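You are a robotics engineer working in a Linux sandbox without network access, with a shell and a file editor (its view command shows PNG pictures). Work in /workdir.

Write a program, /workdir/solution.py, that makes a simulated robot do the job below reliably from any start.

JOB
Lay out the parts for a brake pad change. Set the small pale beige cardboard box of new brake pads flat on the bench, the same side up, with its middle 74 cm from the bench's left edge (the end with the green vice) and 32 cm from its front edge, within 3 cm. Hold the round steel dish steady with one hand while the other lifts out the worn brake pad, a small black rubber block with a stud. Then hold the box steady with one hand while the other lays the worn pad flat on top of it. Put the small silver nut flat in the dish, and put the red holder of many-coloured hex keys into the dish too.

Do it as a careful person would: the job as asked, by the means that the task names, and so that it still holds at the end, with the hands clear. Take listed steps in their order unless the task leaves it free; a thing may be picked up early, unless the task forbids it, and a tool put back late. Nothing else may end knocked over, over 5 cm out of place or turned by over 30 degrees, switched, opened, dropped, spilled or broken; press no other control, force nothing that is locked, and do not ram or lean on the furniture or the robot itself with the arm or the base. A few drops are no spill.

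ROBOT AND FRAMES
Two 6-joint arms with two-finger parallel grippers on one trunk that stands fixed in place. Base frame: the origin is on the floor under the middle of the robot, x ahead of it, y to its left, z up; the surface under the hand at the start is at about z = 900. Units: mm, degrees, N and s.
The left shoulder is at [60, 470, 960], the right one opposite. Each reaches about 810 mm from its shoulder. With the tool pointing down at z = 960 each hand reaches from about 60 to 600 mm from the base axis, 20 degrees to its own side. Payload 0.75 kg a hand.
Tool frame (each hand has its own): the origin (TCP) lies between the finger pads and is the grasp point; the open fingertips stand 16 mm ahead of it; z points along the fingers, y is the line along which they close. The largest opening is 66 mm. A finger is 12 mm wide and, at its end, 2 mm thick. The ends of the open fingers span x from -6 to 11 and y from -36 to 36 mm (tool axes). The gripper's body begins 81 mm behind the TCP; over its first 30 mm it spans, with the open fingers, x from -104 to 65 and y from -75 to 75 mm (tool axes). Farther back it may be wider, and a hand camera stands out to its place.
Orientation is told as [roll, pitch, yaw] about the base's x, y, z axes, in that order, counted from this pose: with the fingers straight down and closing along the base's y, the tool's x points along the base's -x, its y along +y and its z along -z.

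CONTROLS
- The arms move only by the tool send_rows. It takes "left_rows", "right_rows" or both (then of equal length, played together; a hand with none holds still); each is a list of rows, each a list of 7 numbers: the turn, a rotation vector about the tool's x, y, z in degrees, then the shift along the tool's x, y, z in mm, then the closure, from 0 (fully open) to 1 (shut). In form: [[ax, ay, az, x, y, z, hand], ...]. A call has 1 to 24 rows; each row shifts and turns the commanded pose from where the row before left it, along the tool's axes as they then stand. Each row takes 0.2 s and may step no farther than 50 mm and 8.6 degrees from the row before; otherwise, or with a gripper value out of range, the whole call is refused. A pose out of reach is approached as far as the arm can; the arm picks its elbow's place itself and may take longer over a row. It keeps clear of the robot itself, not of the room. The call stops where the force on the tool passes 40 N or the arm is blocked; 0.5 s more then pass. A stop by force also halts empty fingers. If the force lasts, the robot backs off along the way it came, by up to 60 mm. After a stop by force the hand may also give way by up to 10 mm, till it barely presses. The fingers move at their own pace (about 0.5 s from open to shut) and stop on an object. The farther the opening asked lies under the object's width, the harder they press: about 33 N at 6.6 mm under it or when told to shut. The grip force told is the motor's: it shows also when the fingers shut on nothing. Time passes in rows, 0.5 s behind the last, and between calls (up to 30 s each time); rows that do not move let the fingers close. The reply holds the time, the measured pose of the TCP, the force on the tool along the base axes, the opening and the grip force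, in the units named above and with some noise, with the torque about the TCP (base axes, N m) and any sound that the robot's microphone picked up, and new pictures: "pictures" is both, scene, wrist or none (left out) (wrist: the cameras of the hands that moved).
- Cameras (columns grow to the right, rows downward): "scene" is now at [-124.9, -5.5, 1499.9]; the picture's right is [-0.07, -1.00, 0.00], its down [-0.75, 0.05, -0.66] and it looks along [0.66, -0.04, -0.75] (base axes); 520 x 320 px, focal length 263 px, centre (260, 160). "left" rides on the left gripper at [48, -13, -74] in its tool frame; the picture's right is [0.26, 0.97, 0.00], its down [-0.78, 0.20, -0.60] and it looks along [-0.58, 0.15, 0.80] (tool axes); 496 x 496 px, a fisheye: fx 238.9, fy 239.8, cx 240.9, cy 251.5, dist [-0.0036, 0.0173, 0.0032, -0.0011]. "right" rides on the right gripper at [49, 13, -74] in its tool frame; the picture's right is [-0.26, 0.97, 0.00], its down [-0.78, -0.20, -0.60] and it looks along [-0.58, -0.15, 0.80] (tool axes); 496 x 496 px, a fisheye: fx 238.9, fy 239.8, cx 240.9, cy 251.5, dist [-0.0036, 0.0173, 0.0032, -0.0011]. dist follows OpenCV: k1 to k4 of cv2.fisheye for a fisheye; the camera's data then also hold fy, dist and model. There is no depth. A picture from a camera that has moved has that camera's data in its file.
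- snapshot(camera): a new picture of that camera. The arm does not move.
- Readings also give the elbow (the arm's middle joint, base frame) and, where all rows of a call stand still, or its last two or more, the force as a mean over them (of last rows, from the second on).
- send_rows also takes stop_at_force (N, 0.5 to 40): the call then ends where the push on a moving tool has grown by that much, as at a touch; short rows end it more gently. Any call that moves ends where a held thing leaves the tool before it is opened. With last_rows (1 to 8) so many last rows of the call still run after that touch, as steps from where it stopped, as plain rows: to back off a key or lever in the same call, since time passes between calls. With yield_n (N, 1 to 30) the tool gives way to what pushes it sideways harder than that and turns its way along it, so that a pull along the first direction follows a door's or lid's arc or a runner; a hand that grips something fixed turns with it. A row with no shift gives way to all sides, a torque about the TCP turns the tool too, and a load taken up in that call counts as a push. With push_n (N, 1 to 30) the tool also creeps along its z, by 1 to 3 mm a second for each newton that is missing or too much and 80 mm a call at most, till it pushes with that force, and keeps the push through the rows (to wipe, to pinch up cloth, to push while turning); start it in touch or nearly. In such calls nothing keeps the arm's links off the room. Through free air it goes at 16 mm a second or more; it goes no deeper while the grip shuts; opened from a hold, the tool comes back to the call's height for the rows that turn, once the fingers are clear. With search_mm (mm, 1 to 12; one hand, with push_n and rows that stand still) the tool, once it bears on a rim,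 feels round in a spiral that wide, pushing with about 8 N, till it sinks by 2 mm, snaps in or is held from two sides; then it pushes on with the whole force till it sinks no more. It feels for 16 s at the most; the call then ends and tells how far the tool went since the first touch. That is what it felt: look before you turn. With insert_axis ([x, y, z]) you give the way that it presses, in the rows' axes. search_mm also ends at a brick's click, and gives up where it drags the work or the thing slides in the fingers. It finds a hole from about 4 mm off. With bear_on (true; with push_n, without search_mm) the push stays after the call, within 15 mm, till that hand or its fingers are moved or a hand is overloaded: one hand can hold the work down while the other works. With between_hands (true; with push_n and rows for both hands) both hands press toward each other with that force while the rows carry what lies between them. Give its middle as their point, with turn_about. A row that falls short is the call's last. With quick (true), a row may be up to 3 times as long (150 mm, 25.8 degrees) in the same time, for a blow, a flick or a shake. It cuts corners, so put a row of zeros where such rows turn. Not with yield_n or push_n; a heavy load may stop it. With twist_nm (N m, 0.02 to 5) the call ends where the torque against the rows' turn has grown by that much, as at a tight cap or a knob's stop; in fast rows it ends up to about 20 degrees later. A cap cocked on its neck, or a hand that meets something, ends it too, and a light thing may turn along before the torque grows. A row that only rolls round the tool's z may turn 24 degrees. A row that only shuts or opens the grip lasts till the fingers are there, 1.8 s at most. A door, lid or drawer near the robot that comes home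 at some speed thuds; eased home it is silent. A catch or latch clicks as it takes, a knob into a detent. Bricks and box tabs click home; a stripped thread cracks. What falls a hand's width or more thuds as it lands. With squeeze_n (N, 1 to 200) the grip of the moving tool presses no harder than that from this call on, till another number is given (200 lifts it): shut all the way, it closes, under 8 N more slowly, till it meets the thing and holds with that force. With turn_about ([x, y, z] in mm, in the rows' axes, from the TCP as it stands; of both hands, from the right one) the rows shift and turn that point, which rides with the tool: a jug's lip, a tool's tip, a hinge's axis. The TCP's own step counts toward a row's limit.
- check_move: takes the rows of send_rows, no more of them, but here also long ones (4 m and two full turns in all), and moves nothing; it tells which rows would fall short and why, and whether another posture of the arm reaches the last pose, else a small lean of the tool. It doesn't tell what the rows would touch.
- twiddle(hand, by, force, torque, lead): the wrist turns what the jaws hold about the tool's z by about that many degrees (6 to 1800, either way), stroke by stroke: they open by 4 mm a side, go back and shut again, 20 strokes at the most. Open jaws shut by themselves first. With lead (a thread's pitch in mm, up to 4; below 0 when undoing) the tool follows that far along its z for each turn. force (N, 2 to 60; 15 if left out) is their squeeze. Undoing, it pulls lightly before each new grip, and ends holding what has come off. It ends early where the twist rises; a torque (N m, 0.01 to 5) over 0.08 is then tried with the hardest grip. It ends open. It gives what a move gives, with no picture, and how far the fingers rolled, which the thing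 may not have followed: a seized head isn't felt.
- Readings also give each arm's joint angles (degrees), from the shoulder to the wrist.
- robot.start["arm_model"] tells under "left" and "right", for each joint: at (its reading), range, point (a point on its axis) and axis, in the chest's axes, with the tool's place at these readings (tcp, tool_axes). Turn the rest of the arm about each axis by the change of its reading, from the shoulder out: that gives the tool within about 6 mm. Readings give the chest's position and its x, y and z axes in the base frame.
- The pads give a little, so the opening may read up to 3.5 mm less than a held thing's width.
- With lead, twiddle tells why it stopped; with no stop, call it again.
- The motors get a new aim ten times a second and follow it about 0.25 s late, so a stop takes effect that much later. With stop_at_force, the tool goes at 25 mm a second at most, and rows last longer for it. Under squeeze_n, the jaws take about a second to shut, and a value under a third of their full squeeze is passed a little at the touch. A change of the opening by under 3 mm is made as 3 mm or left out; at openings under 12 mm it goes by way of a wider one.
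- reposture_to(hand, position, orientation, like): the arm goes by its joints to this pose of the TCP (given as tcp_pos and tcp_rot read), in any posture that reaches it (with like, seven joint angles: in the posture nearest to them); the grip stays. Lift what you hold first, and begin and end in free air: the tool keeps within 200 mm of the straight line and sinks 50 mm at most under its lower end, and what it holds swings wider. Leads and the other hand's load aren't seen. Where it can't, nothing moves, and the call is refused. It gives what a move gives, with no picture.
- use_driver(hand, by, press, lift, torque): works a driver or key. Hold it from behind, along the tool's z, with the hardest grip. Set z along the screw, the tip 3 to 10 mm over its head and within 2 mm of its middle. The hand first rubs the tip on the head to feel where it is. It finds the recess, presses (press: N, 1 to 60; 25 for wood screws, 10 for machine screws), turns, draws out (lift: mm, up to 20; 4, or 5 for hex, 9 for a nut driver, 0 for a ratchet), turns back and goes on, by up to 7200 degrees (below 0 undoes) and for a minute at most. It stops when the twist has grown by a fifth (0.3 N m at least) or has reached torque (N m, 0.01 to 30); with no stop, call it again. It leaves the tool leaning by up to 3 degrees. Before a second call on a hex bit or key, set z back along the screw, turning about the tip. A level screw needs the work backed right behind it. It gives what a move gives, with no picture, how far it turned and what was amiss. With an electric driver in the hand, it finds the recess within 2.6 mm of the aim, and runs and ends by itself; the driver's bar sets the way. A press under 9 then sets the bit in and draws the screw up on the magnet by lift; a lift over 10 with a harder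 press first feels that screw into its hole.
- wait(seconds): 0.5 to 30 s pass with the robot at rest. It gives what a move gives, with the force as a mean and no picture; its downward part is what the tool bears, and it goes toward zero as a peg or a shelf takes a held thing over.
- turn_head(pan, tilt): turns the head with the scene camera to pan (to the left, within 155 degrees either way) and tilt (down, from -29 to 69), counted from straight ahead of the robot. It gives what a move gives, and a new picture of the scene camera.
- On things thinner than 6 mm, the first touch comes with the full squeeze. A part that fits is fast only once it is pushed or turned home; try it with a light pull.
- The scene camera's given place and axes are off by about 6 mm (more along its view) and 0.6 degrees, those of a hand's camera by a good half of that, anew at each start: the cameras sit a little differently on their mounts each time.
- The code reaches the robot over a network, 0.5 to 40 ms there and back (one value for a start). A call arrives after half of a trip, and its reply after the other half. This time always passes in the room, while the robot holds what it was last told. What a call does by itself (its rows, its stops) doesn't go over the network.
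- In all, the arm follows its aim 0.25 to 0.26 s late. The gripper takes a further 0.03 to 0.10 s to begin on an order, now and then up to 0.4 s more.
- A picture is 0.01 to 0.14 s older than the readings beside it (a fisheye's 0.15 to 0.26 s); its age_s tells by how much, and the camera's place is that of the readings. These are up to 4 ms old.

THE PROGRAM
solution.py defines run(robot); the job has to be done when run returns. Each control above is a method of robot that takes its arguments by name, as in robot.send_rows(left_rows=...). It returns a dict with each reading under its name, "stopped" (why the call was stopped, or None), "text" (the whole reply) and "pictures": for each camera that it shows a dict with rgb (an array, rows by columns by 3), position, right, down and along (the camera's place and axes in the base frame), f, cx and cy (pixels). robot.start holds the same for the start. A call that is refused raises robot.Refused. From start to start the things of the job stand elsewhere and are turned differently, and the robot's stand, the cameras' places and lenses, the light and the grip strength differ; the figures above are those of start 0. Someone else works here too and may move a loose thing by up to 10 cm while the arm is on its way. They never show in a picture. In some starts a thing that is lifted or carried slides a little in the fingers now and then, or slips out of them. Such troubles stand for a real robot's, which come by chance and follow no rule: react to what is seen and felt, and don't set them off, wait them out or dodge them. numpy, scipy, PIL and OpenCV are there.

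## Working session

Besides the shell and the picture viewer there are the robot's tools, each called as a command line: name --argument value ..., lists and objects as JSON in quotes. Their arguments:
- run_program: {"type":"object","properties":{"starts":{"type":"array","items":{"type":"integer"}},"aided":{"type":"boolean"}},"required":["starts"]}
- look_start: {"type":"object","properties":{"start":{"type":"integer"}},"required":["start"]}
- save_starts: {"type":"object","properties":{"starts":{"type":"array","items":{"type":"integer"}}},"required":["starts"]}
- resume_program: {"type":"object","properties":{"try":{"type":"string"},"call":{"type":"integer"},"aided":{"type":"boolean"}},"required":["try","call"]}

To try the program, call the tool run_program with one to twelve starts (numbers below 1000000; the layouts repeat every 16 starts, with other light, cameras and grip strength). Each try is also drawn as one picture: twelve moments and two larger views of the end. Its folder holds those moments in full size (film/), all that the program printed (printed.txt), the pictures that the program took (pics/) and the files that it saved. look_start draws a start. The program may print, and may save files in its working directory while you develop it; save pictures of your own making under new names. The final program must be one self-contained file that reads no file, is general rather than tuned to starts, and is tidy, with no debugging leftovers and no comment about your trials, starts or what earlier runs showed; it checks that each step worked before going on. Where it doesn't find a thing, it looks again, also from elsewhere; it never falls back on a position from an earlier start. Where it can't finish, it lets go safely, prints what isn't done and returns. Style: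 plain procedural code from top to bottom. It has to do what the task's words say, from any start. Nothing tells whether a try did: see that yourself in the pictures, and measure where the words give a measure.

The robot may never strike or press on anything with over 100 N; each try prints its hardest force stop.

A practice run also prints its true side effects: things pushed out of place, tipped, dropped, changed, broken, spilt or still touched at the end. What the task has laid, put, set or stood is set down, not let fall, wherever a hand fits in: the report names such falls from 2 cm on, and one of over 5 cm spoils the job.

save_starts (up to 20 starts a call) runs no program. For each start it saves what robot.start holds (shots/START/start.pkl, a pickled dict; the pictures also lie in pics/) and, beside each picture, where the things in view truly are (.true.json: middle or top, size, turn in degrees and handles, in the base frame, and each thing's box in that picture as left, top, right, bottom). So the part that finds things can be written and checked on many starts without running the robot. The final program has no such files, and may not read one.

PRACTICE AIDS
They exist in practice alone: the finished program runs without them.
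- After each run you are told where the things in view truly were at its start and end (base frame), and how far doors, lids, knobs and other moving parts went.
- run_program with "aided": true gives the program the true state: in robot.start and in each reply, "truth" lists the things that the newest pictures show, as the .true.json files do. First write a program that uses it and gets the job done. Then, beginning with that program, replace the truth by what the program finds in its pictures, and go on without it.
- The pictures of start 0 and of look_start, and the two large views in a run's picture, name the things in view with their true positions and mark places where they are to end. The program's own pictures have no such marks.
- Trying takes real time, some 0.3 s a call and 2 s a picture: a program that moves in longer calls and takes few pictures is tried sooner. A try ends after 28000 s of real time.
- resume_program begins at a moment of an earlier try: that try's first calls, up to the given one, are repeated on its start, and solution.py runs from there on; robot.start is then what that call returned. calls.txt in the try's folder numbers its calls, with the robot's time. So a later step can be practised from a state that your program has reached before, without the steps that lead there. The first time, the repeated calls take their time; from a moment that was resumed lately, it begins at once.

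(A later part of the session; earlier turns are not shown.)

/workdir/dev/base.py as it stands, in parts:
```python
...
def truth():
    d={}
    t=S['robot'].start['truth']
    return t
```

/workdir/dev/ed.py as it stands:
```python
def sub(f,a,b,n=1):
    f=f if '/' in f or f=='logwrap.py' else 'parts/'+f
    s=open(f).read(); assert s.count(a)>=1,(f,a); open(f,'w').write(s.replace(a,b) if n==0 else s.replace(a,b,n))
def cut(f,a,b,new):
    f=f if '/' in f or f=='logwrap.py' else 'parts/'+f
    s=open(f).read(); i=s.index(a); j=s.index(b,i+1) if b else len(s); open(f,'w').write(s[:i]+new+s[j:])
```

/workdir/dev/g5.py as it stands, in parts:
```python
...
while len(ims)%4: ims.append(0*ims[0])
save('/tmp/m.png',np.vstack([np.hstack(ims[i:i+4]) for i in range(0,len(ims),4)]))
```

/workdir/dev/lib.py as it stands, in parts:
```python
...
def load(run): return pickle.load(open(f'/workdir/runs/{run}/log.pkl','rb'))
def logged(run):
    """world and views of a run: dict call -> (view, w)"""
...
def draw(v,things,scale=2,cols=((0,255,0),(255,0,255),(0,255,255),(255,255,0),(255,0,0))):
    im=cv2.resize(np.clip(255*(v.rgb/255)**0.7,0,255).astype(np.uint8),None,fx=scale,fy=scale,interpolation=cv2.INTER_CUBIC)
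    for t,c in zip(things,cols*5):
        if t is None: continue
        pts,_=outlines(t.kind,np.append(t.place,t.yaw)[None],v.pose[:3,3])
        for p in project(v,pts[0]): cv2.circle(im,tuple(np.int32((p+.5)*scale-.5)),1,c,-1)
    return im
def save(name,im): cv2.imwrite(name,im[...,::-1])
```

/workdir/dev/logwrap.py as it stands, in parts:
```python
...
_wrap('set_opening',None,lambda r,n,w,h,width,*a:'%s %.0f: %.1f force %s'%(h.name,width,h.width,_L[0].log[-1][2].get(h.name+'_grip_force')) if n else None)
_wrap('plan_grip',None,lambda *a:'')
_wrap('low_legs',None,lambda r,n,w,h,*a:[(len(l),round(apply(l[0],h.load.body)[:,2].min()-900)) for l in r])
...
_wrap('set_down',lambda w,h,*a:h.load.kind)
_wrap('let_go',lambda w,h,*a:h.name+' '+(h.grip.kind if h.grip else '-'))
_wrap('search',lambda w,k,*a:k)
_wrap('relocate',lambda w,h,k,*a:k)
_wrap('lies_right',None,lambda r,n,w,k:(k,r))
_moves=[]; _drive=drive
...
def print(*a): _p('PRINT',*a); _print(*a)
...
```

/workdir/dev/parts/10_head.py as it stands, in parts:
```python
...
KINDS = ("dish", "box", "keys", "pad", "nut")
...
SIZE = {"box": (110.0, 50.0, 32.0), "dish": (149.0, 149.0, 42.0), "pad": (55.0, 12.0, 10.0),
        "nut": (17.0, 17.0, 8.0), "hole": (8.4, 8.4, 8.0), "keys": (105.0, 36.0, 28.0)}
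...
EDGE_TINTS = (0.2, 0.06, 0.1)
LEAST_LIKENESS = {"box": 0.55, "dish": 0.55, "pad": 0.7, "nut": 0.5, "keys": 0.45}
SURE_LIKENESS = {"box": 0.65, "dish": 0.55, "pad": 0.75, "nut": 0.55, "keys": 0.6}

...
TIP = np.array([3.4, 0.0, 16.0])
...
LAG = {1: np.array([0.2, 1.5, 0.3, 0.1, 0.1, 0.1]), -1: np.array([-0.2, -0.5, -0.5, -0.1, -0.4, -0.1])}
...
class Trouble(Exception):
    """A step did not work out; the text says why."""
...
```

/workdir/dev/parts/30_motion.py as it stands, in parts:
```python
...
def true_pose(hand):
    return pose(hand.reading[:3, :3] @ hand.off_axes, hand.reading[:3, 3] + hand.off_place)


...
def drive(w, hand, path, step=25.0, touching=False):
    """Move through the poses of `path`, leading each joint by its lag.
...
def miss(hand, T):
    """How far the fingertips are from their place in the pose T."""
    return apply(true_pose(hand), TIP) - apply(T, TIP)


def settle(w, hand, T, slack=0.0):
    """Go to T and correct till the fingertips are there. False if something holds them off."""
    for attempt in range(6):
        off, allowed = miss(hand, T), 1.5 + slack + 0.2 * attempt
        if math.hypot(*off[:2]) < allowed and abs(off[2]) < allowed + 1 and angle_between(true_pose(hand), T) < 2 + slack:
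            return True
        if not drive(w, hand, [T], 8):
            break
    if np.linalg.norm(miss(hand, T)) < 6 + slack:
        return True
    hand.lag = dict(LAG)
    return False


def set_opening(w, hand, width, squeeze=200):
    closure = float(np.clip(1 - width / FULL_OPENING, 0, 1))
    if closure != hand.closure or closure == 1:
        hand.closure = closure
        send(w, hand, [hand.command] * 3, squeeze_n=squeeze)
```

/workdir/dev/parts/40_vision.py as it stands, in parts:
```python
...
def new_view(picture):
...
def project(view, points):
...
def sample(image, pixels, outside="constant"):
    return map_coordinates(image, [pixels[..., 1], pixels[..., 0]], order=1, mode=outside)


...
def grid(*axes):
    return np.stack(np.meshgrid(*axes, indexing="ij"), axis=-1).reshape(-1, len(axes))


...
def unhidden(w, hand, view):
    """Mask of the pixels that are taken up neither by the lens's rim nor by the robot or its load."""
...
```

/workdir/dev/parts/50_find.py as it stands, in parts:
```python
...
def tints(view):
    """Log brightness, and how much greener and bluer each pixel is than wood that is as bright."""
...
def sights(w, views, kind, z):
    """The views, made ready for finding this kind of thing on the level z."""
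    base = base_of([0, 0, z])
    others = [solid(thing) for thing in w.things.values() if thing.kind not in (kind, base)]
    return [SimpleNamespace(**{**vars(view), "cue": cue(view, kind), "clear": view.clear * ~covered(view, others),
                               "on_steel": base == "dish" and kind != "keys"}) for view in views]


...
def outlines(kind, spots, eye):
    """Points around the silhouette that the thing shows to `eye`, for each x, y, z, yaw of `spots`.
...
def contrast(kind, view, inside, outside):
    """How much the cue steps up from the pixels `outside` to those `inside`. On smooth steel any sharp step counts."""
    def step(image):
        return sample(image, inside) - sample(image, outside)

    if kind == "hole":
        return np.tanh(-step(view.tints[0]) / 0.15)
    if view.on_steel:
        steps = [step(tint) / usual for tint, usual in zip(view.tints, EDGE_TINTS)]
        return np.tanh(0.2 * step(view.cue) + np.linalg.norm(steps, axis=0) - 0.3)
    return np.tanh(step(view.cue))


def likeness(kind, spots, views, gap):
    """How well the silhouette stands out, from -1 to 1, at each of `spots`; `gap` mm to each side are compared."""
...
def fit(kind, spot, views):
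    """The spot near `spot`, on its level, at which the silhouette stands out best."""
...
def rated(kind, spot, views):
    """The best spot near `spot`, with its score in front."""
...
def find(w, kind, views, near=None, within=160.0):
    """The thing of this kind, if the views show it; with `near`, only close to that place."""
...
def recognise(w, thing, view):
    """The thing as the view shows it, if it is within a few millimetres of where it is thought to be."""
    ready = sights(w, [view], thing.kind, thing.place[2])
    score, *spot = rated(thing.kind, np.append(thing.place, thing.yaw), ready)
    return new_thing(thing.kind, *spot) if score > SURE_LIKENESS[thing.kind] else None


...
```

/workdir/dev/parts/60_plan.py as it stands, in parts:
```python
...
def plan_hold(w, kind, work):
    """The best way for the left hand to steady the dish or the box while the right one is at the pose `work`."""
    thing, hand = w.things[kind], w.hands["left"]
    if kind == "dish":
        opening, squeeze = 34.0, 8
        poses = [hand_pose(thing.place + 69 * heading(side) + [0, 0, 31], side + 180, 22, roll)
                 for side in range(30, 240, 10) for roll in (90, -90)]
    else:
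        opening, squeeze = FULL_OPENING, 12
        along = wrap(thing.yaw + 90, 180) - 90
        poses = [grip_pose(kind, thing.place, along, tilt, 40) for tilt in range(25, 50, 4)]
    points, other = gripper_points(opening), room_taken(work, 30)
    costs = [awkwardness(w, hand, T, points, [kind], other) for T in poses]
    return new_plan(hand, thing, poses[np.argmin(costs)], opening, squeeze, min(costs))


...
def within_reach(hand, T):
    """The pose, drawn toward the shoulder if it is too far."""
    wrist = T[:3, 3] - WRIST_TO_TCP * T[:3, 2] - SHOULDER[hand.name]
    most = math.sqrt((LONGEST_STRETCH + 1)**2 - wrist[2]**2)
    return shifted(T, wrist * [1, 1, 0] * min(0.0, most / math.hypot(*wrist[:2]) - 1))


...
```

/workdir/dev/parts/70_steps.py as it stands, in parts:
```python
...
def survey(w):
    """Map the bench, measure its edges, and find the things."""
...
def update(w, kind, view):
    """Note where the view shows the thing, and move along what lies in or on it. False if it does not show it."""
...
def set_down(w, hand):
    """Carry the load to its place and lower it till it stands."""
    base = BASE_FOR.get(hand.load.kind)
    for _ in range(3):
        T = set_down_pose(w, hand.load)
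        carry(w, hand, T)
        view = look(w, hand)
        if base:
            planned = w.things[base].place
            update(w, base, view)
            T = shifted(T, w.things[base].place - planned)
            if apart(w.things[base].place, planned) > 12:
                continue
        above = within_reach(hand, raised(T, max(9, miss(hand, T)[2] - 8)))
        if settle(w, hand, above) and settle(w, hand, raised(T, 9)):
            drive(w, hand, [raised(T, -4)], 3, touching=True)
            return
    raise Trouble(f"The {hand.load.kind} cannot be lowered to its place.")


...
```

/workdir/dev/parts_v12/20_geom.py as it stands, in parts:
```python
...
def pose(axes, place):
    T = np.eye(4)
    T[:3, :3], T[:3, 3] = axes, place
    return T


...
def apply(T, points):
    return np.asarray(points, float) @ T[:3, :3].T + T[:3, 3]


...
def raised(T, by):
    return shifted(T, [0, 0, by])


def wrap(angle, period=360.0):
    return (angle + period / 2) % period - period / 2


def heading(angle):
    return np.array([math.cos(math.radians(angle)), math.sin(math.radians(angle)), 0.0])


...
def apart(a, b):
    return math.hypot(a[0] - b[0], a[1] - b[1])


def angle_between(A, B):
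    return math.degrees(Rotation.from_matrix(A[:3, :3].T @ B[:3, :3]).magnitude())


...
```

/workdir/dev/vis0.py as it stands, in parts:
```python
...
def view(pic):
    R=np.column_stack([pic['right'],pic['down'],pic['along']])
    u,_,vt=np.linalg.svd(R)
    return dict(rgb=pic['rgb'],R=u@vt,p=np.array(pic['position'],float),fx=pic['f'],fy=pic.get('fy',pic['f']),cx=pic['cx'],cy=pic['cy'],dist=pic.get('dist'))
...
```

```bash
cd /workdir/dev; sed -i "s/_wrap('lies_right',None,lambda r,n,w,k:(k,r))/_wrap('lies_right',None,lambda r,n,w,k,*a:None if r==(n<0) and k not in w.anywhere else (k,bool(r)))/; s/_wrap('plan_grip',None,lambda \*a:'')//; s/_wrap('let_go',lambda w,h,\*a:h.name+' '+(h.grip.kind if h.grip else '-'))//" logwrap.py; cat f1.py; python3 - <<'E'
from lib import *
L=load('014_start1')
for c in list(range(35,43))+[47,56,65,66,67]:
    r=L[c][2]; t=[x for x in r.get('truth',[]) if x['name']=='brake pad box']
    print(c,L[c][0],r.get('left_tcp_pos'),r.get('left_tcp_rot'),r.get('left_contact_force'),r.get('left_width'),{k:t[0][k] for k in ('centre','yaw','tilt','foot_top_z') if k in t[0]} if t else '')
for c in range(106,116):
    r=L[c][2]; t=[x for x in r.get('truth',[]) if x['name'] in('worn brake block','brake pad box')]
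    print(c,L[c][0],r.get('right_tcp_pos'),r.get('right_contact_force'),r.get('left_tcp_pos'),r.get('left_contact_force'),[(x['centre'],x.get('tilt'),x.get('foot_top_z')) for x in t])
print(L[110][2]['text'][:700]); print(np.round(L[110][1]['right_rows'],1))
E
```

```text
import sys
from lib import *
L=load(sys.argv[1])
for i in range(int(sys.argv[2]),int(sys.argv[3])+1):
    n,kw,r=L[i]
    h=sys.argv[4]
    if h+'_tcp_pos' not in r: print(i,n); continue
    print(i,n,len(kw.get(h+'_rows',[])),'t',r.get('t'),r[h+'_tcp_pos'],r[h+'_tcp_rot'],'F',r[h+'_contact_force'],'w',r[h+'_width'],r[h+'_joint angles'])
35 send_rows [404.3, 261.1, 924.7] [0.9, -38.1, -90.4] [-5.6, 2.3, 3.8] 65.9 {'centre': [407.0, 255.0, 916.0], 'yaw': -90.0, 'tilt': 0, 'foot_top_z': [900.0, 932.0]}
36 send_rows [405.3, 260.5, 925.3] [1.4, -38.4, -90.8] [-6.7, -0.7, 0.5] 48.8 {'centre': [407.0, 255.0, 916.0], 'yaw': -90.0, 'tilt': 0, 'foot_top_z': [900.0, 932.0]}
37 send_rows [403.0, 260.7, 940.4] [0.7, -38.3, -90.7] [0.4, -0.9, -8.6] 48.8 {'centre': [404.0, 256.0, 931.0], 'yaw': -91.0, 'tilt': 1, 'foot_top_z': [915.0, 947.0]}
38 send_rows [550.6, 68.5, 945.7] [1.5, -38.3, -85.2] [-20.2, 12.5, -1.1] 48.8 {'centre': [553.0, 70.0, 916.0], 'yaw': -84.0, 'tilt': 0, 'foot_top_z': [900.0, 932.0]}
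39 send_rows [550.6, 68.4, 945.7] [1.5, -38.3, -85.2] [-18.8, 11.8, -1.2] 48.8 {'centre': [553.0, 70.0, 916.0], 'yaw': -84.0, 'tilt': 0, 'foot_top_z': [900.0, 932.0]}
40 wait [550.7, 68.2, 945.7] [1.5, -38.3, -85.2] [-17.8, 11.9, -0.7] 48.8 {'centre': [553.0, 70.0, 916.0], 'yaw': -84.0, 'tilt': 0, 'foot_top_z': [900.0, 932.0]}
41 snapshot None None None None {'centre': [553.0, 70.0, 916.0], 'yaw': -84.0, 'tilt': 0, 'foot_top_z': [900.0, 932.0]}
42 send_rows [552.0, 66.9, 945.4] [1.8, -39.0, -85.0] [14.1, -5.8, 13.6] 48.8 {'centre': [554.0, 68.0, 916.0], 'yaw': -84.0, 'tilt': 0, 'foot_top_z': [900.0, 932.0]}
47 send_rows [550.9, 67.0, 944.9] [2.2, -39.0, -86.0] [2.1, 1.3, 13.6] 48.8 {'centre': [553.0, 68.0, 916.0], 'yaw': -85.0, 'tilt': 0, 'foot_top_z': [900.0, 932.0]}
56 send_rows [550.7, 67.4, 944.6] [1.5, -39.0, -85.0] [9.9, -6.6, 19.6] 48.8 {'centre': [552.0, 69.0, 916.0], 'yaw': -84.0, 'tilt': 0, 'foot_top_z': [900.0, 932.0]}
65 send_rows [552.0, 67.3, 944.3] [2.4, -39.0, -85.8] [17.1, -10.4, 19.3] 48.8 {'centre': [554.0, 69.0, 916.0], 'yaw': -85.0, 'tilt': 0, 'foot_top_z': [900.0, 932.0]}
66 send_rows [555.0, 64.8, 943.6] [3.1, -40.9, -85.7] [9.5, -3.9, 18.8] 48.8 {'centre': [557.0, 66.0, 916.0], 'yaw': -84.0, 'tilt': 0, 'foot_top_z': [900.0, 932.0]}
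67 send_rows [554.8, 64.6, 944.1] [3.1, -40.9, -85.7] [-1.8, 2.0, -0.2] 65.5 {'centre': [557.0, 65.0, 916.0], 'yaw': -84.0, 'tilt': 0, 'foot_top_z': [900.0, 932.0]}
106 send_rows [398.5, -148.1, 973.1] [5.5, 4.8, -2.0] [550.0, 109.5, 923.2] [5.2, -1.9, 4.2] [([557.0, 65.0, 916.0], 0, [900.0, 932.0]), ([417.0, -146.0, 961.0], 2, [955.0, 967.0])]
107 send_rows [543.9, 32.7, 971.3] [-26.9, -23.3, -6.1] [549.9, 109.3, 923.2] [2.1, 0.2, 4.3] [([557.0, 65.0, 916.0], 0, [900.0, 932.0]), ([564.0, 38.0, 964.0], 11, [954.0, 974.0])]
108 wait [543.9, 32.8, 971.4] [-17.7, -15.6, -2.3] [549.9, 109.3, 923.2] [1.6, -1.1, 3.9] [([557.0, 65.0, 916.0], 0, [900.0, 932.0]), ([564.0, 38.0, 964.0], 11, [954.0, 974.0])]
109 snapshot None None None None [([557.0, 65.0, 916.0], 0, [900.0, 932.0]), ([564.0, 38.0, 964.0], 11, [954.0, 974.0])]
110 send_rows [543.9, 34.8, 965.3] [-21.0, -20.1, -5.7] [549.9, 109.2, 923.3] [8.8, -4.4, 2.3] [([557.0, 65.0, 916.0], 0, [900.0, 932.0]), ([565.0, 39.0, 959.0], 12, [948.0, 969.0])]
111 send_rows [544.5, 34.9, 961.5] [28.4, 26.0, 2.0] [549.8, 109.2, 923.3] [7.3, -3.2, 1.5] [([557.0, 65.0, 916.0], 0, [900.0, 932.0]), ([566.0, 39.0, 955.0], 13, [944.0, 966.0])]
112 send_rows [544.2, 35.6, 960.5] [4.1, 3.7, 4.6] [549.8, 109.2, 923.3] [6.9, -3.2, 1.6] [([557.0, 65.0, 916.0], 0, [900.0, 932.0]), ([566.0, 40.0, 954.0], 13, [943.0, 966.0])]
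113 send_rows [544.5, 35.7, 959.3] [-9.4, -11.1, 0.9] [549.7, 109.2, 923.3] [6.5, -3.2, 1.6] [([557.0, 65.0, 916.0], 0, [900.0, 932.0]), ([566.0, 40.0, 953.0], 13, [942.0, 964.0])]
114 send_rows [544.7, 36.7, 949.5] [-7.9, -6.7, 4.0] [549.9, 109.5, 923.2] [5.1, -1.9, 0.3] [([557.0, 65.0, 916.0], 0, [900.0, 932.0]), ([567.0, 41.0, 943.0], 13, [932.0, 955.0])]
115 send_rows [544.8, 37.7, 950.1] [13.4, 13.2, 4.0] [549.8, 109.4, 923.3] [4.9, -1.0, 1.1] [([557.0, 65.0, 916.0], 0, [900.0, 932.0]), ([567.0, 43.0, 937.0], 0, [932.0, 942.0])]
t: 231.8
left_tcp_pos: [549.9, 109.2, 923.3]
left_tcp_rot: [1.7, -40.4, -85.1]
left_contact_force: [8.8, -4.4, 2.3]
left_mean force: [2.17, -0.66, 4.59]
left_ft_torque: [0.18, 0.19, -0.19]
left_width: 49.1
left_grip_force: 10.8
left_joint angles: [26.2, 39.6, 0.0, 65.4, 40.0, 57.0, -75.3]
left_elbow: [273.0, 365.0, 1153.0]
right_tcp_pos: [543.9, 34.8, 965.3]
right_tcp_rot: [-3.1, -42.7, 62.0]
right_contact_force: [-21.0, -20.1, -5.7]
right_mean force: [29.18, 26.35, 3.22]
right_ft_torque: [0.3, -0.26, -0.06]
right_width: 10.9
right_grip_force: 22.7
right_joint angles: [43.5, 49.4, 0.0, 40.2, 12.4, 49.1, -21.9]
right_elbow: [253.1, -286.2, 1110.0]
right joints allow a turn about the tool's z 
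[[  0.5  -2.1  -0.3 -17.9  -0.3 -22.7   1. ]
 [  0.4  -0.9  -0.3   1.9   1.1   3.8   1. ]
 [  0.4  -0.9  -0.3   2.    1.2   3.8   1. ]
 [  0.   -0.    0.    0.    0.    0.    1. ]
 [  0.   -0.    0.    0.    0.    0.    1. ]
 [  0.   -0.    0.    0.    0.    0.    1. ]]
```

```bash
cd /workdir/dev; cat > j1.py <<'E'
from lib import *
import sys
# j1.py kind run:call ...
kind=sys.argv[1]; ims=[]; cache={}
for a in sys.argv[2:]:
    run,c=a.split(':'); V=cache.setdefault(run,None) or logged(run); cache[run]=V
    v,w,h=V[int(c)]; t=w.things.get(kind)
    im=draw(v,[t],1); im=(im*(0.5+0.5*v.clear[...,None])).astype(np.uint8)
    cv2.putText(im,a,(2,480),0,.5,(0,255,255)); ims.append(im)
while len(ims)%3: ims.append(0*ims[0])
save('/tmp/m.png',np.vstack([np.hstack(ims[i:i+3]) for i in range(0,len(ims),3)]))
E
python3 j1.py dish 014_start1:41 014_start1:75 014_start1:78 014_start1:143 014_start1:189 014_start1:202
```

```text
(no output)
```

View /tmp/m.png

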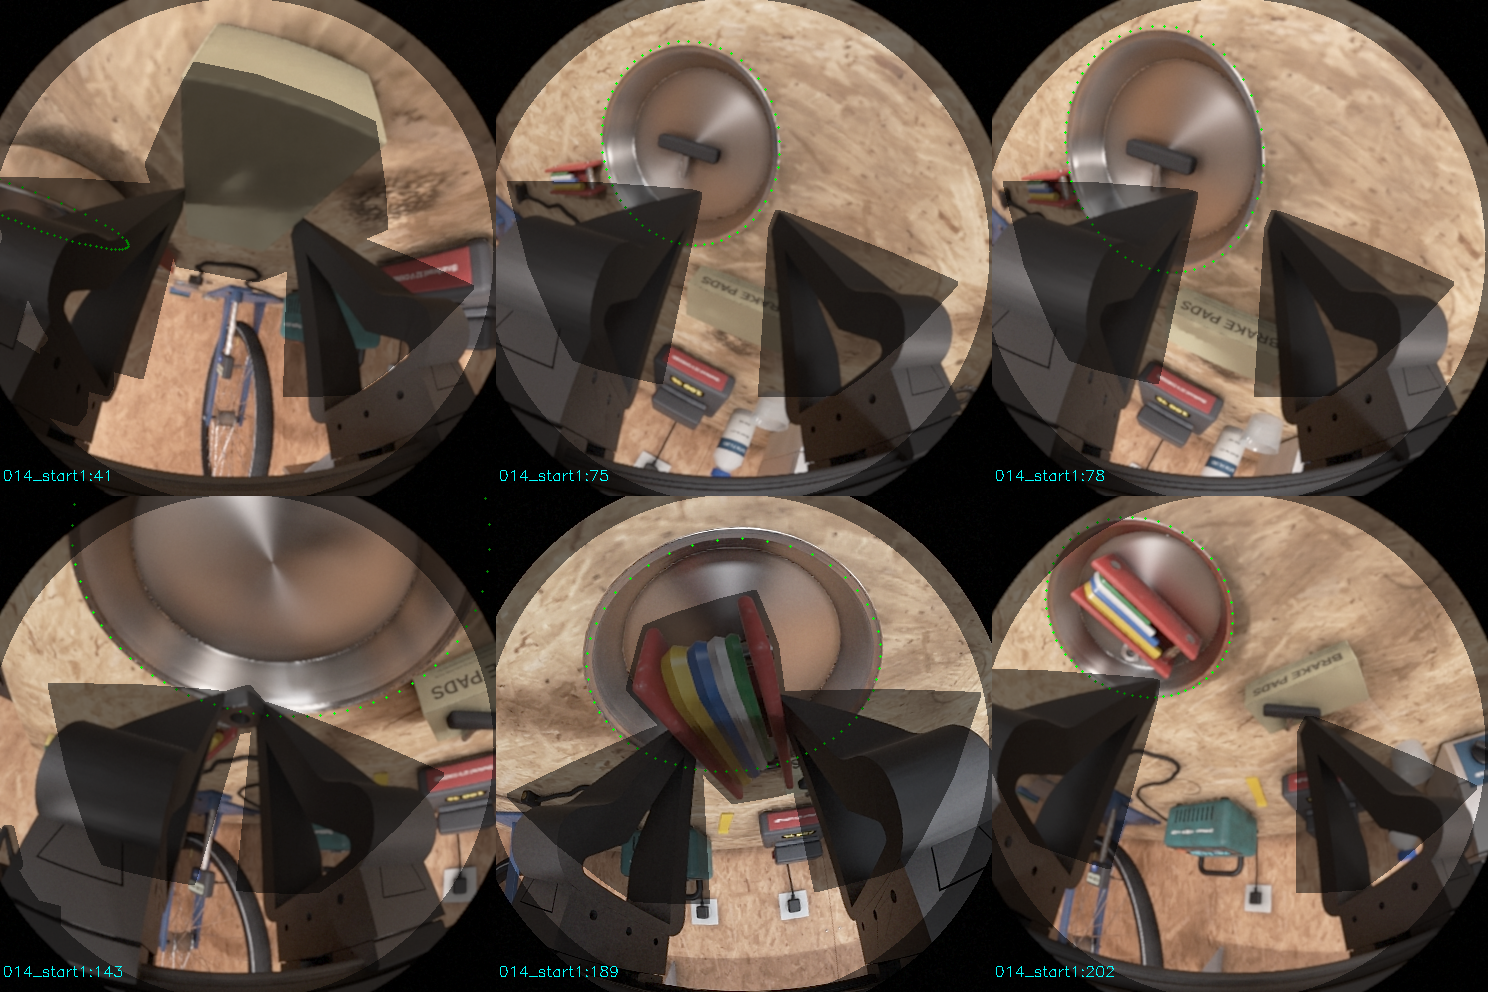

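```bash
cd /workdir/dev; cat >> lib.py <<'E'
NAME={'box':'brake pad box','dish':'steel parts dish','pad':'worn brake block','nut':'nut','keys':'hex key set'}
def surveyed(run):
    L=load(run); S=pickle.load(open(f'/workdir/runs/{run}/survey.pkl','rb')); _,grain,inward,front=pickle.load(open(f'/workdir/runs/{run}/views.pkl','rb'))
    views=[]; truth={}
    for call,name,P,mount,width,t in S:
        v=new_view(L[call][2]['pictures'][name]); v.pose=P; truth.update(t)
        h=SimpleNamespace(name=name,reading=P@np.linalg.inv(mount),off_axes=np.eye(3),off_place=np.zeros(3),width=width,load=None)
        v.clear=unhidden(SimpleNamespace(hands={name:h}),h,v); v.tints=tints(v); views.append(v)
    return views,SimpleNamespace(things={},inward=inward,front=front,anywhere=set(),truth=truth)
E
cat > j2.py <<'E'
import lib
from lib import *
import sys
def variant(k):
    def contrast(kind, view, inside, outside):
        l,g,b=[sample(t,inside)-sample(t,outside) for t in view.tints]
        if k==0: return np.tanh(b/0.1)
        if k==1: return np.tanh(b/0.1*0.3+np.sqrt((l/.25)**2+(g/.06)**2+(b/.1)**2)-0.4)
        if k==2: return np.tanh(np.maximum(np.maximum(b/0.1,-l/0.25),-g/0.08)*1.3-0.25)
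        if k==3: return np.tanh(np.maximum(b/0.1,0)+np.maximum(-l/0.3,0)+abs(g)/0.15-0.35)
    return contrast
rows=[]
for run in sys.argv[1:]:
    for c,(v,w,h) in logged(run).items():
        d=w.things.get('dish')
        if not d or apart(v.pose[:3,3],d.place)>200: continue
        r=sights(w,[v],'dish',900.); out=[]
        pts=project(v,outlines('dish',np.append(d.place,0)[None],v.pose[:3,3])[0][0]); vis=sample(r[0].clear,pts).mean()
        if vis<0.35: continue
        for k in range(4):
            lib.contrast=variant(k)
            s=rated('dish',np.append(d.place,0),r)
            G=grid(np.arange(-100,101,5.),np.arange(-100,101,5.),[0],[0]); G=G[np.linalg.norm(G,axis=1)>25]+np.append(d.place,0)
            f=likeness('dish',G,r,1.5); f=max(rated('dish',G[i],r)[0] for i in np.argsort(-f)[:2])
            out+=[s[0],f,apart(s[1:3],d.place)]
        rows.append(out); print(run,c,'vis %.2f'%vis,*['| %.2f %.2f %.0f'%tuple(out[i:i+3]) for i in range(0,12,3)],flush=True)
R=np.array(rows); print(np.percentile(R,[0,10,50,90,100],axis=0))
E
python3 j2.py 014_start1 014_start2 012_start5 | cut -c1-130
```

```text
014_start1 71 vis 0.68 | 0.70 0.34 0 | 0.89 0.39 1 | 0.90 0.38 1 | 0.86 0.27 2
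014_start1 75 vis 0.73 | 0.60 0.32 1 | 0.87 0.45 2 | 0.90 0.49 3 | 0.84 0.40 1
014_start1 78 vis 0.70 | 0.57 0.36 1 | 0.94 0.42 2 | 0.94 0.41 3 | 0.91 0.36 2
014_start1 85 vis 0.62 | 0.92 0.32 4 | 0.99 0.61 3 | 0.98 0.61 3 | 0.98 0.56 3
014_start1 88 vis 0.45 | 1.00 0.59 3 | 1.00 0.87 3 | 0.99 0.80 3 | 1.00 0.67 3
014_start1 152 vis 0.49 | 0.24 0.44 6 | 0.41 0.51 5 | 0.41 0.53 4 | 0.40 0.46 5
014_start1 173 vis 0.58 | 0.95 0.30 4 | 0.99 0.78 4 | 1.00 0.77 3 | 0.99 0.71 4
014_start1 189 vis 0.53 | 0.87 0.33 4 | 0.98 0.46 4 | 0.98 0.38 4 | 0.99 0.38 4
014_start1 198 vis 0.87 | 0.52 0.37 1 | 0.98 0.57 1 | 0.96 0.48 1 | 0.96 0.44 1
014_start1 202 vis 0.68 | 0.10 0.36 1 | 0.97 0.46 1 | 0.98 0.48 1 | 0.89 0.37 1
014_start2 52 vis 0.78 | 0.64 0.30 0 | 0.93 0.67 1 | 0.92 0.42 1 | 0.90 0.34 1
014_start2 58 vis 0.70 | 0.79 0.39 0 | 0.96 0.52 1 | 0.96 0.42 1 | 0.92 0.37 1
014_start2 65 vis 0.55 | 0.87 0.42 5 | 0.98 0.68 5 | 0.93 0.68 3 | 0.98 0.48 4
014_start2 68 vis 0.40 | 0.98 0.58 5 | 0.97 0.65 6 | 0.89 0.76 6 | 0.99 0.75 5
014_start2 127 vis 0.57 | 0.21 0.47 2 | 0.42 0.54 3 | 0.43 0.54 3 | 0.41 0.48 3
014_start2 149 vis 0.53 | 0.93 0.28 1 | 0.99 0.45 1 | 0.98 0.45 0 | 1.00 0.40 1
014_start2 163 vis 0.77 | 0.76 0.30 1 | 0.98 0.54 1 | 0.98 0.46 1 | 0.98 0.40 1
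014_start2 167 vis 0.68 | 0.40 0.25 6 | 0.98 0.42 2 | 0.97 0.43 2 | 0.91 0.29 2
012_start5 68 vis 0.82 | 0.69 0.30 1 | 0.87 0.48 3 | 0.90 0.48 2 | 0.85 0.43 3
012_start5 72 vis 0.72 | 0.70 0.28 0 | 0.98 0.44 1 | 0.97 0.40 1 | 0.95 0.42 2
012_start5 75 vis 0.53 | 0.80 0.45 0 | 0.99 0.51 1 | 0.98 0.52 1 | 0.99 0.35 1
012_start5 81 vis 0.58 | 0.93 0.46 1 | 1.00 0.71 1 | 1.00 0.67 0 | 1.00 0.57 1
012_start5 84 vis 0.45 | 0.99 0.61 1 | 1.00 0.79 1 | 1.00 0.76 0 | 1.00 0.69 1
012_start5 92 vis 0.40 | 0.97 0.49 1 | 0.96 0.81 1 | 0.96 0.83 1 | 0.94 0.74 1
012_start5 149 vis 0.62 | 0.34 0.41 4 | 0.45 0.55 1 | 0.41 0.52 1 | 0.39 0.44 0
012_start5 171 vis 0.58 | 0.90 0.22 2 | 0.99 0.49 2 | 0.98 0.55 2 | 0.99 0.43 2
012_start5 181 vis 0.77 | 0.77 0.39 3 | 0.98 0.51 2 | 0.97 0.39 2 | 0.98 0.28 2
[[0.1  0.22 0.08 0.41 0.39 0.54 0.41 0.38 0.11 0.39 0.27 0.48]
 [0.3  0.28 0.42 0.7  0.43 0.66 0.7  0.4  0.6  0.67 0.32 0.67]
 [0.77 0.36 1.07 0.98 0.52 1.54 0.97 0.49 1.76 0.96 0.43 1.73]
 [0.98 0.53 4.91 1.   0.78 4.19 1.   0.76 3.58 1.   0.7  4.14]
 [1.   0.61 6.26 1.   0.87 5.81 1.   0.83 5.84 1.   0.75 4.78]]
```

```bash
cd /workdir/dev; python3 - <<'E'
from ed import *
sub('50_find.py','''    if view.on_steel:
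        steps''','''    if kind == "dish":
        light, green, blue = (step(tint) for tint in view.tints)
        return np.tanh(np.maximum(-light / 0.3, 0) + abs(green) / 0.15 + np.maximum(blue / 0.1, 0) - 0.35)
    if view.on_steel:
        steps''')
sub('10_head.py','LEAST_LIKENESS = {"box": 0.55, "dish": 0.55, "pad": 0.7, "nut": 0.5,','LEAST_LIKENESS = {"box": 0.55, "dish": 0.76, "pad": 0.7, "nut": 0.6,')
sub('10_head.py','"dish": 0.55, "pad": 0.75, "nut": 0.55','"dish": 0.76, "pad": 0.75, "nut": 0.6')
# lowering and false force stops
cut('30_motion.py','def settle(','def set_opening','''def settle(w, hand, T, slack=0.0):
    """Go to T and correct till the fingertips are there. False if something holds them off."""
    stops = 0
    for attempt in range(6):
        off, allowed = miss(hand, T), 1.5 + slack + 0.2 * attempt
        there = math.hypot(*off[:2]) < allowed and abs(off[2]) < allowed + 1
        if there and angle_between(true_pose(hand), T) < 2 + slack or stops == 2:
            break
        stops += not drive(w, hand, [T], 8)
    if np.linalg.norm(miss(hand, T)) < 6 + slack:
        return True
    hand.lag = dict(LAG)
    return False


''')
cut('70_steps.py','        above = within_reach','    raise Trouble(f"The {hand.load.kind} cannot','''        if settle(w, hand, within_reach(hand, raised(T, max(9, miss(hand, T)[2] - 8)))):
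            settle(w, hand, raised(T, 9))
        # A load that has slid down in the fingers stands before the hand has come all the way.
        if math.hypot(*miss(hand, T)[:2]) < 8 and miss(hand, T)[2] < 25:
            drive(w, hand, [raised(T, -4)], 3, touching=True)
            return
''')
E
cat > j3.py <<'E'
from lib import *
import sys
for run in sys.argv[1:]:
    views,w=surveyed(run); out=[]
    for k in KINDS:
        t=find(w,k,views); 
        if t: w.things[k]=t
        best=w.found[0] if w.found else [0,0,0]
        false=[f for f in w.found if apart(f[1:3],best[1:3])>15][:1]
        out.append('%s %.2f/%s'%(k,best[0],'%.2f@%.0f,%.0f'%false[0][:3] if false else '-'))
    print(run,*out,flush=True)
E
python3 j3.py 014_start1 014_start2; sh build.sh; W=140 sh tr.sh 014_start2 27 400 | grep -v -E "let_go|open |lies_right|plan_grip" | head -90
```

```text
014_start1 dish 0.90/0.43@682,-489 box 0.69/0.38@259,192 keys 0.81/0.31@512,-147 pad 0.94/- nut 0.90/0.60@592,-431
014_start2 dish 0.92/0.40@691,-465 box 0.70/0.33@668,545 keys 0.70/0.24@497,-217 pad 0.93/- nut 0.85/0.36@597,-430
1437 ../solution.py
 27 map_bench 2 7 (43s)
 27 find_edge [179.5 -248. ] 
 27 find_edge [89.5 799.4] 
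 27 find dish [83. 43. 38.] dish 419.1 -19.2 yaw -0 | true [420, -20] yaw -90.0
 27 find box [70. 33. 25.] box 416.8 181.2 yaw 89.5 | true [416, 183] yaw -90.0
 27 find keys [70. 24. 17.] keys 502.4 -173.3 yaw 35.2 | true [502, -174] yaw 36.0
 27 find pad [93. 93. 93.] pad 420 -20.1 914 yaw 89.8 | true [430, -20] yaw -90.0
 27 find nut [85. 36. 31.] nut 319.1 113.1 yaw 0 | true [318, 112] yaw -26.0
 27 survey goal [553.5 54.6 900. ] (77s)
 30 look left off [-0.6 -0.8 -2.6] [0.5 0.7 -0.6] tip [411.2 176.7 981. ] 
 30 rec 0.95 box 416.4 182.4 yaw 89.8 | true [416, 183] yaw -90.0
 33 settle 3 calls miss [-1.3 -0.5 -1.9] stretch 417 
 35 look left off [-0.7 -0.9 -2.6] [0.7 0.2 -0.4] tip [415.3 181.6 944.3] 
 35 rec 0.68 box 416.2 181.1 yaw 89.4 | true [416, 183] yaw -90.0
 36 settle 1 calls miss [1. -0.5 1.1] stretch 408 
 37 drive touch miss [0.3 -0.6 0.6] F [1.6, 0.4, 5.5] 
 38 set_down box
 38 carry [553.5 54.6 913.9] az -80 tilt 40 tw -80
 38 low_legs [(17, 18)] 
 39 settle 1 calls miss [-2. -0.5 -3.4] stretch 413 
 40 carry width 48.8 tip [552.3 55. 931.9] 
 42 look left NL off [-0.7 -0.9 -2.6] [0.7 0.2 -0.4] tip [552.3 54.9 932. ] 
 43 settle 1 calls miss [1.2 0.5 -2. ] stretch 563 
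 43 settle 0 calls miss [1.2 0.5 -0.9] stretch 563 
 44 drive touch miss [2.6 -0. 3.1] F [15.9, -7.7, 9.5] 
 46 relocate box
 48 look left off [-0.5 -1.7 -2.5] [-0.1 0.6 -0.6] tip [555.6 53.3 970.3] 
 48 rec 0.97 box 554.8 55.1 yaw 101.5 | true [555, 56] yaw -78.0
 52 look left off [1. 0.7 -1.5] [-0.7 -0.3 -0.7] tip [421.5 53. 990.4] 
 52 rec 0.64 dish 419 -19.1 yaw -0 | true [420, -20] yaw -90.0
 56 settle 4 calls miss [0.2 -0.5 0.5] stretch 534 
 58 look left off [0.7 0.6 -1.9] [-0.6 -0.2 -0.6] tip [418.8 49.3 956.2] 
 58 rec 0.79 dish 419.3 -19.5 yaw 0 | true [420, -20] yaw -90.0
 59 settle 1 calls miss [0.2 0. -0.4] stretch 527 
 60 drive touch miss [0.8 0.2 -1.4] F [-3.8, 2, 3.6] 
 65 look right NL off [-1.7 1.8 3. ] [-1.1 -1. 1.2] tip [419.4 -34.2 970.7] 
 65 rec 0.88 pad 415.3 -21.5 914 yaw 90.2 | true [429, -19] yaw -91 tilt 2 z [914, 926] 
 66 settle 1 calls miss [0.4 0.6 -1. ] stretch 507 
 68 look right NL off [-1.7 1.8 3. ] [-1.1 -1. 1.2] tip [415.7 -35. 936.6] 
 68 rec 0.93 pad 415.7 -14 914 yaw 89.7 | true [429, -19] yaw -91 tilt 2 z [914, 926] 
 69 settle 1 calls miss [-0.4 -0.1 -0.8] stretch 506 
 70 drive touch miss [0.3 1.4 3.3] F [-2.2, -3.9, 7.7] 
 71 carry [441.4 -146.1 920.9] az 50 tilt 32 tw 50
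 71 low_legs [(12, 58)] 
 72 settle 1 calls miss [1.3 1.3 0.5] stretch 520 
 74 carry width 10.7 tip [438.1 -140.2 960.1] 
 80 look left off [-2.3 -2.2 -3.3] [-0.5 0.6 -0.5] tip [545.4 90. 980.6] 
 80 rec 0.97 box 554.1 55.1 yaw 101.6 | true [555, 56] yaw -78.0
 81 settle 1 calls miss [0.2 -0. -1. ] stretch 539 
 83 look left off [-1.6 -2.5 -2.4] [-0.2 0.5 -0.7] tip [546.9 94. 945.4] 
 83 rec 0.98 box 554.6 54.6 yaw 101.6 | true [555, 56] yaw -78.0
 84 settle 1 calls miss [-0.9 -1.1 0.3] stretch 532 
 85 drive touch miss [-1.9 -0.9 0.2] F [2.9, -1.7, 5.3] 
 86 set_down pad
 86 carry [550.7 27.8 937.6] az 60 tilt 44 tw 60
 86 low_legs [(19, 58)] 
 86 settle 0 calls miss [0. 0. 1.7] stretch 433 
 87 carry width 10.7 tip [551.3 29.2 962.7] 
 89 look right off [0.4 -2.2 4.5] [-0.3 -1.7 1.6] tip [553.5 25.3 964.4] 
 89 rec 0.83 box 554.7 55 yaw 101.4 | true [554, 55] yaw -77.0
 90 settle 1 calls miss [-0.2 1.2 -1.6] stretch 579 
 94 settle 4 calls miss [0.7 -0.6 2.1] stretch 576 
 95 drive touch miss [0.5 -0. 5. ] F [-4.6, -5.5, 5.2] 
 99 free_hands 2 
 99 relocate pad
 102 look right off [-0.7 -1.5 4.9] [-0.3 -1.5 1.4] tip [548.7 27.6 994.7] 
 102 rec 0.92 pad 554.8 36.8 932 yaw 59.8 | true [563, 31] yaw -120.0
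 107 look left off [1.3 -0.8 -0.7] [-0.2 0.2 -0.3] tip [320.9 116.6 960.9] 
 107 rec 0.91 nut 319.3 111.7 yaw 0 | true [318, 112] yaw -26.0
 108 settle 1 calls miss [-0.9 0.5 0. ] stretch 370 
 110 look left NL off [1.3 -0.8 -0.7] [-0.2 0.2 -0.3] tip [318.2 112.3 921.7] 
 110 rec 0.83 nut 320.1 112.5 yaw 0 | true [318, 112] yaw -26.0
 111 settle 1 calls miss [0.8 -0.3 0.2] stretch 364 
 112 drive touch miss [2. 0.2 2.7] F [-0.2, -0.7, 14.1] 
 113 set_down nut
 113 carry [439.8 -55. 916.5] az -60 tilt 30 tw -60
 113 low_legs [(6, 18), (14, 58)] 
 114 settle 1 calls miss [-1.6 -1.9 -0.4] stretch 368 
 116 settle 1 calls miss [-0.3 -1.2 0.7] stretch 437 
 117 carry width 17.4 tip [438.3 -54.8 959.6] 
 119 look left NL off [1.3 -0.8 -0.7] [-0.2 0.2 -0.3] tip [438.3 -55. 959.7] 
 119 rec 0.19 no dish 419.3 -19.5 yaw 0 | true [420, -20] yaw -91.0
 119 find dish [47. 40. 27.] None 
 120 settle 1 calls miss [-1. -0.5 -1.2] stretch 573 
 121 settle 1 calls miss [0.9 1. -1.7] stretch 565 
 122 drive touch miss [1.9 0.5 3.8] F [-0.6, -0.3, 7.2] 
 124 relocate nut
 127 look left off [2.7 0.2 0.3] [0. 0.6 -0.4] tip [444.1 -53.3 978. ] 
 127 rec 0.95 nut 442 -54.4 914 yaw -0 | true [440, -54] yaw -23.0
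 132 look right off [-1.3 1.4 2.2] [-0.9 -1.2 1.3] tip [498.9 -178. 978.3] 
```

```bash
cd /workdir/dev; cat > j4.py <<'E'
from lib import *
import sys
kind=sys.argv[1]; ims=[]; cache={}
for a in sys.argv[2:]:
    run,c=a.split(':'); V=cache.setdefault(run,None) or logged(run); cache[run]=V
    v,w,h=V[int(c)]; t=w.things.get(kind); n=recognise(w,t,v)
    im=draw(v,[t,n],3); p=np.int32(project(v,t.place)*3); x0=np.clip(p[0]-240,0,1488-480); y0=np.clip(p[1]-240,0,1488-480)
    im=im[y0:y0+480,x0:x0+480].copy()
    cv2.putText(im,a,(2,470),0,.5,(0,255,255)); ims.append(im)
while len(ims)%3: ims.append(0*ims[0])
save('/tmp/m.png',np.vstack([np.hstack(ims[i:i+3]) for i in range(0,len(ims),3)]))
E
python3 j4.py pad 014_start1:85 014_start1:88 014_start1:121 014_start2:65 014_start2:68 012_start5:84
```

```text
(no output)
```

View /tmp/m.png

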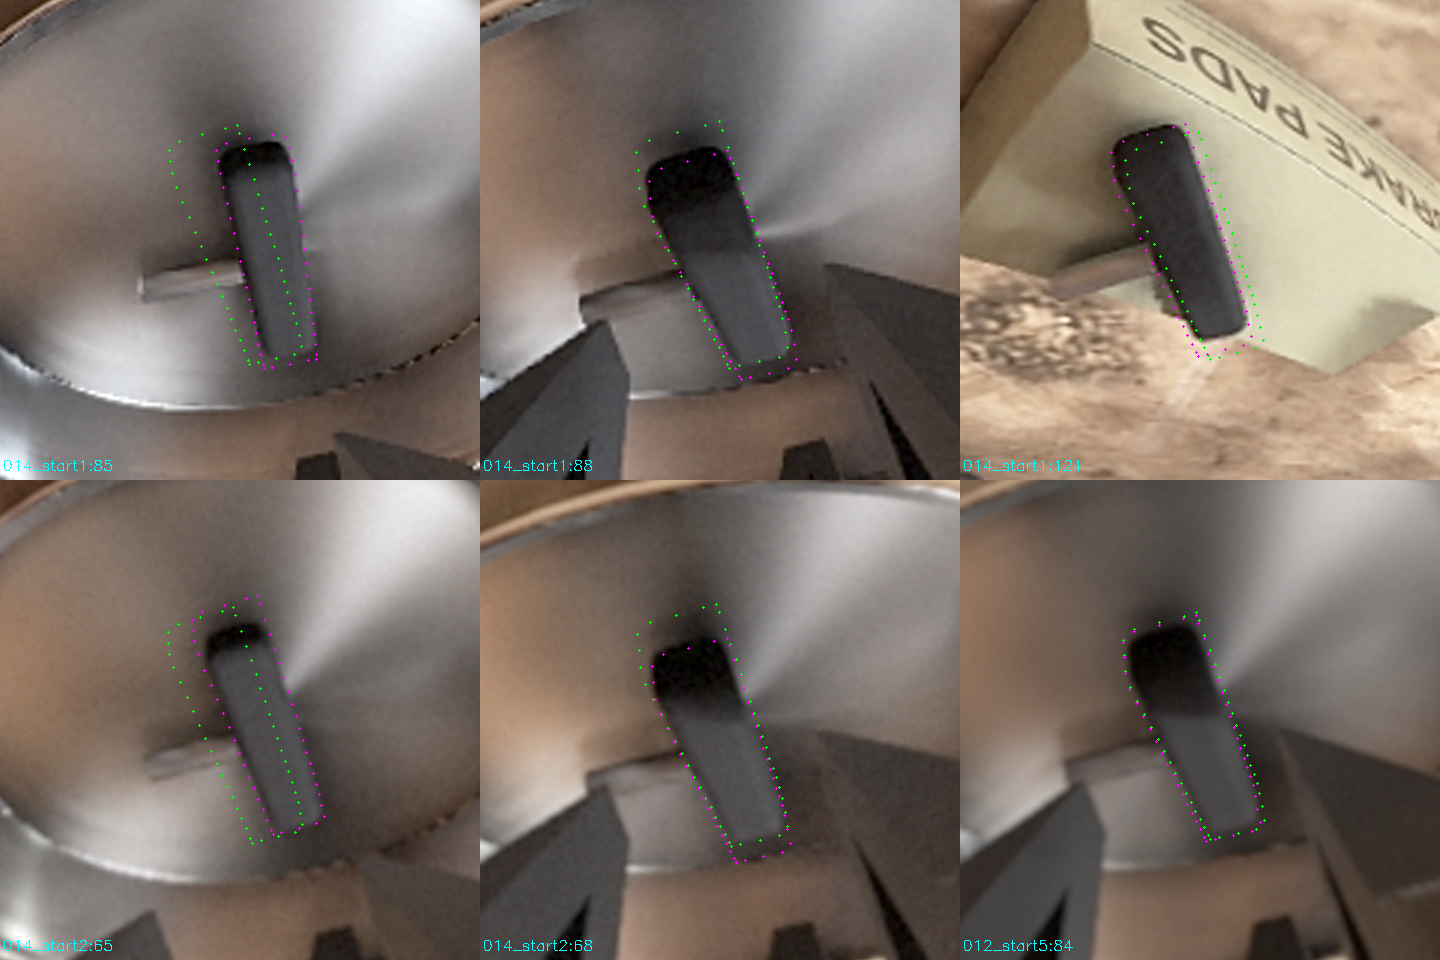

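```bash
cd /workdir/dev; cat > j5.py <<'E'
import lib
from lib import *
items=[]
for run in ('014_start1','014_start2','012_start5','012_start4','011_start0'):
    for c,(v,w,h) in logged(run).items():
        t=w.things.get('pad'); q=w.truth.get(NAME['pad'])
        if not t or not q or h.load or h.name!='right' or apart(apply(true_pose(h),TIP),t.place)>25 or apply(true_pose(h),TIP)[2]-t.place[2]<15: continue
        if any(getattr(x,'load',None) for x in w.hands.values()): continue
        body=np.append(q['centre'][:2],0)-10*heading(q['yaw']+90)
        items.append((run,c,sights(w,[v],'pad',t.place[2]),t,body))
print([(r[9:],c) for r,c,*_ in items])
for size in ((55,12,10),(52,12,10),(50,12,10),(48,12,10),(50,11,10),(50,11,9),(52,11,9),(48,11,10)):
    lib.SIZE['pad']=size; S=[];E=[]
    for run,c,r,t,body in items:
        s=fit('pad',np.append(t.place,t.yaw),r); S.append(likeness('pad',s[None],r,0.8)[0]); E.append((s[:3]-body)@heading(wrap(t.yaw-90,180)+90)*1)
    print(size,'%.3f'%np.mean(S),np.round(E,1))
E
python3 j5.py
```

```text
[('1', 85), ('1', 88), ('1', 121), ('2', 65), ('2', 68), ('2', 102), ('5', 81), ('5', 84), ('5', 124), ('4', 68), ('4', 74), ('4', 107), ('0', 99), ('0', 104), ('0', 140)]
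(55, 12, 10) 0.878 [ 1.1  5.7 -0.9 -2.6  4.8  1.   1.6  3.2  4.2 -5.3 -1.9 -4.5 -4.2 -1.4  0.2]
(52, 12, 10) 0.927 [-0.3  1.2 -4.  -0.2  3.9 -0.4  0.7  2.1  2.3 -2.5 -3.4 -3.3 -4.  -2.2 -0.8]
(50, 12, 10) 0.938 [-0.9  0.7 -4.7 -0.7 -0.2 -0.8  0.8  2.4  2.6 -2.4 -3.9 -3.6 -3.  -1.8 -1.5]
(48, 12, 10) 0.936 [ 0.1  1.7 -5.1 -0.7 -0.8 -1.4  3.2  2.2  2.1 -1.3 -3.7 -4.  -3.   0.7 -1.9]
(50, 11, 10) 0.950 [-0.7  1.  -5.1 -0.5 -0.3 -1.2  1.3  2.4  2.3 -2.4 -3.4 -4.1 -2.8 -1.8 -1.4]
(50, 11, 9) 0.945 [ 0.3  2.7 -4.2 -0.2  0.3 -0.3  1.5  3.   1.6 -0.8 -2.8 -3.5 -2.6 -1.9 -1. ]
(52, 11, 9) 0.950 [ 0.2  1.8 -3.9 -0.1  0.7  0.1  1.6  2.6  2.1 -1.4 -3.1 -3.  -3.3 -0.8 -0.5]
(48, 11, 10) 0.946 [-0.5  1.7 -5.2 -0.4 -0.9 -1.7  3.3  2.2  1.7 -1.2 -3.5 -4.6 -2.9  0.9 -1.9]
```

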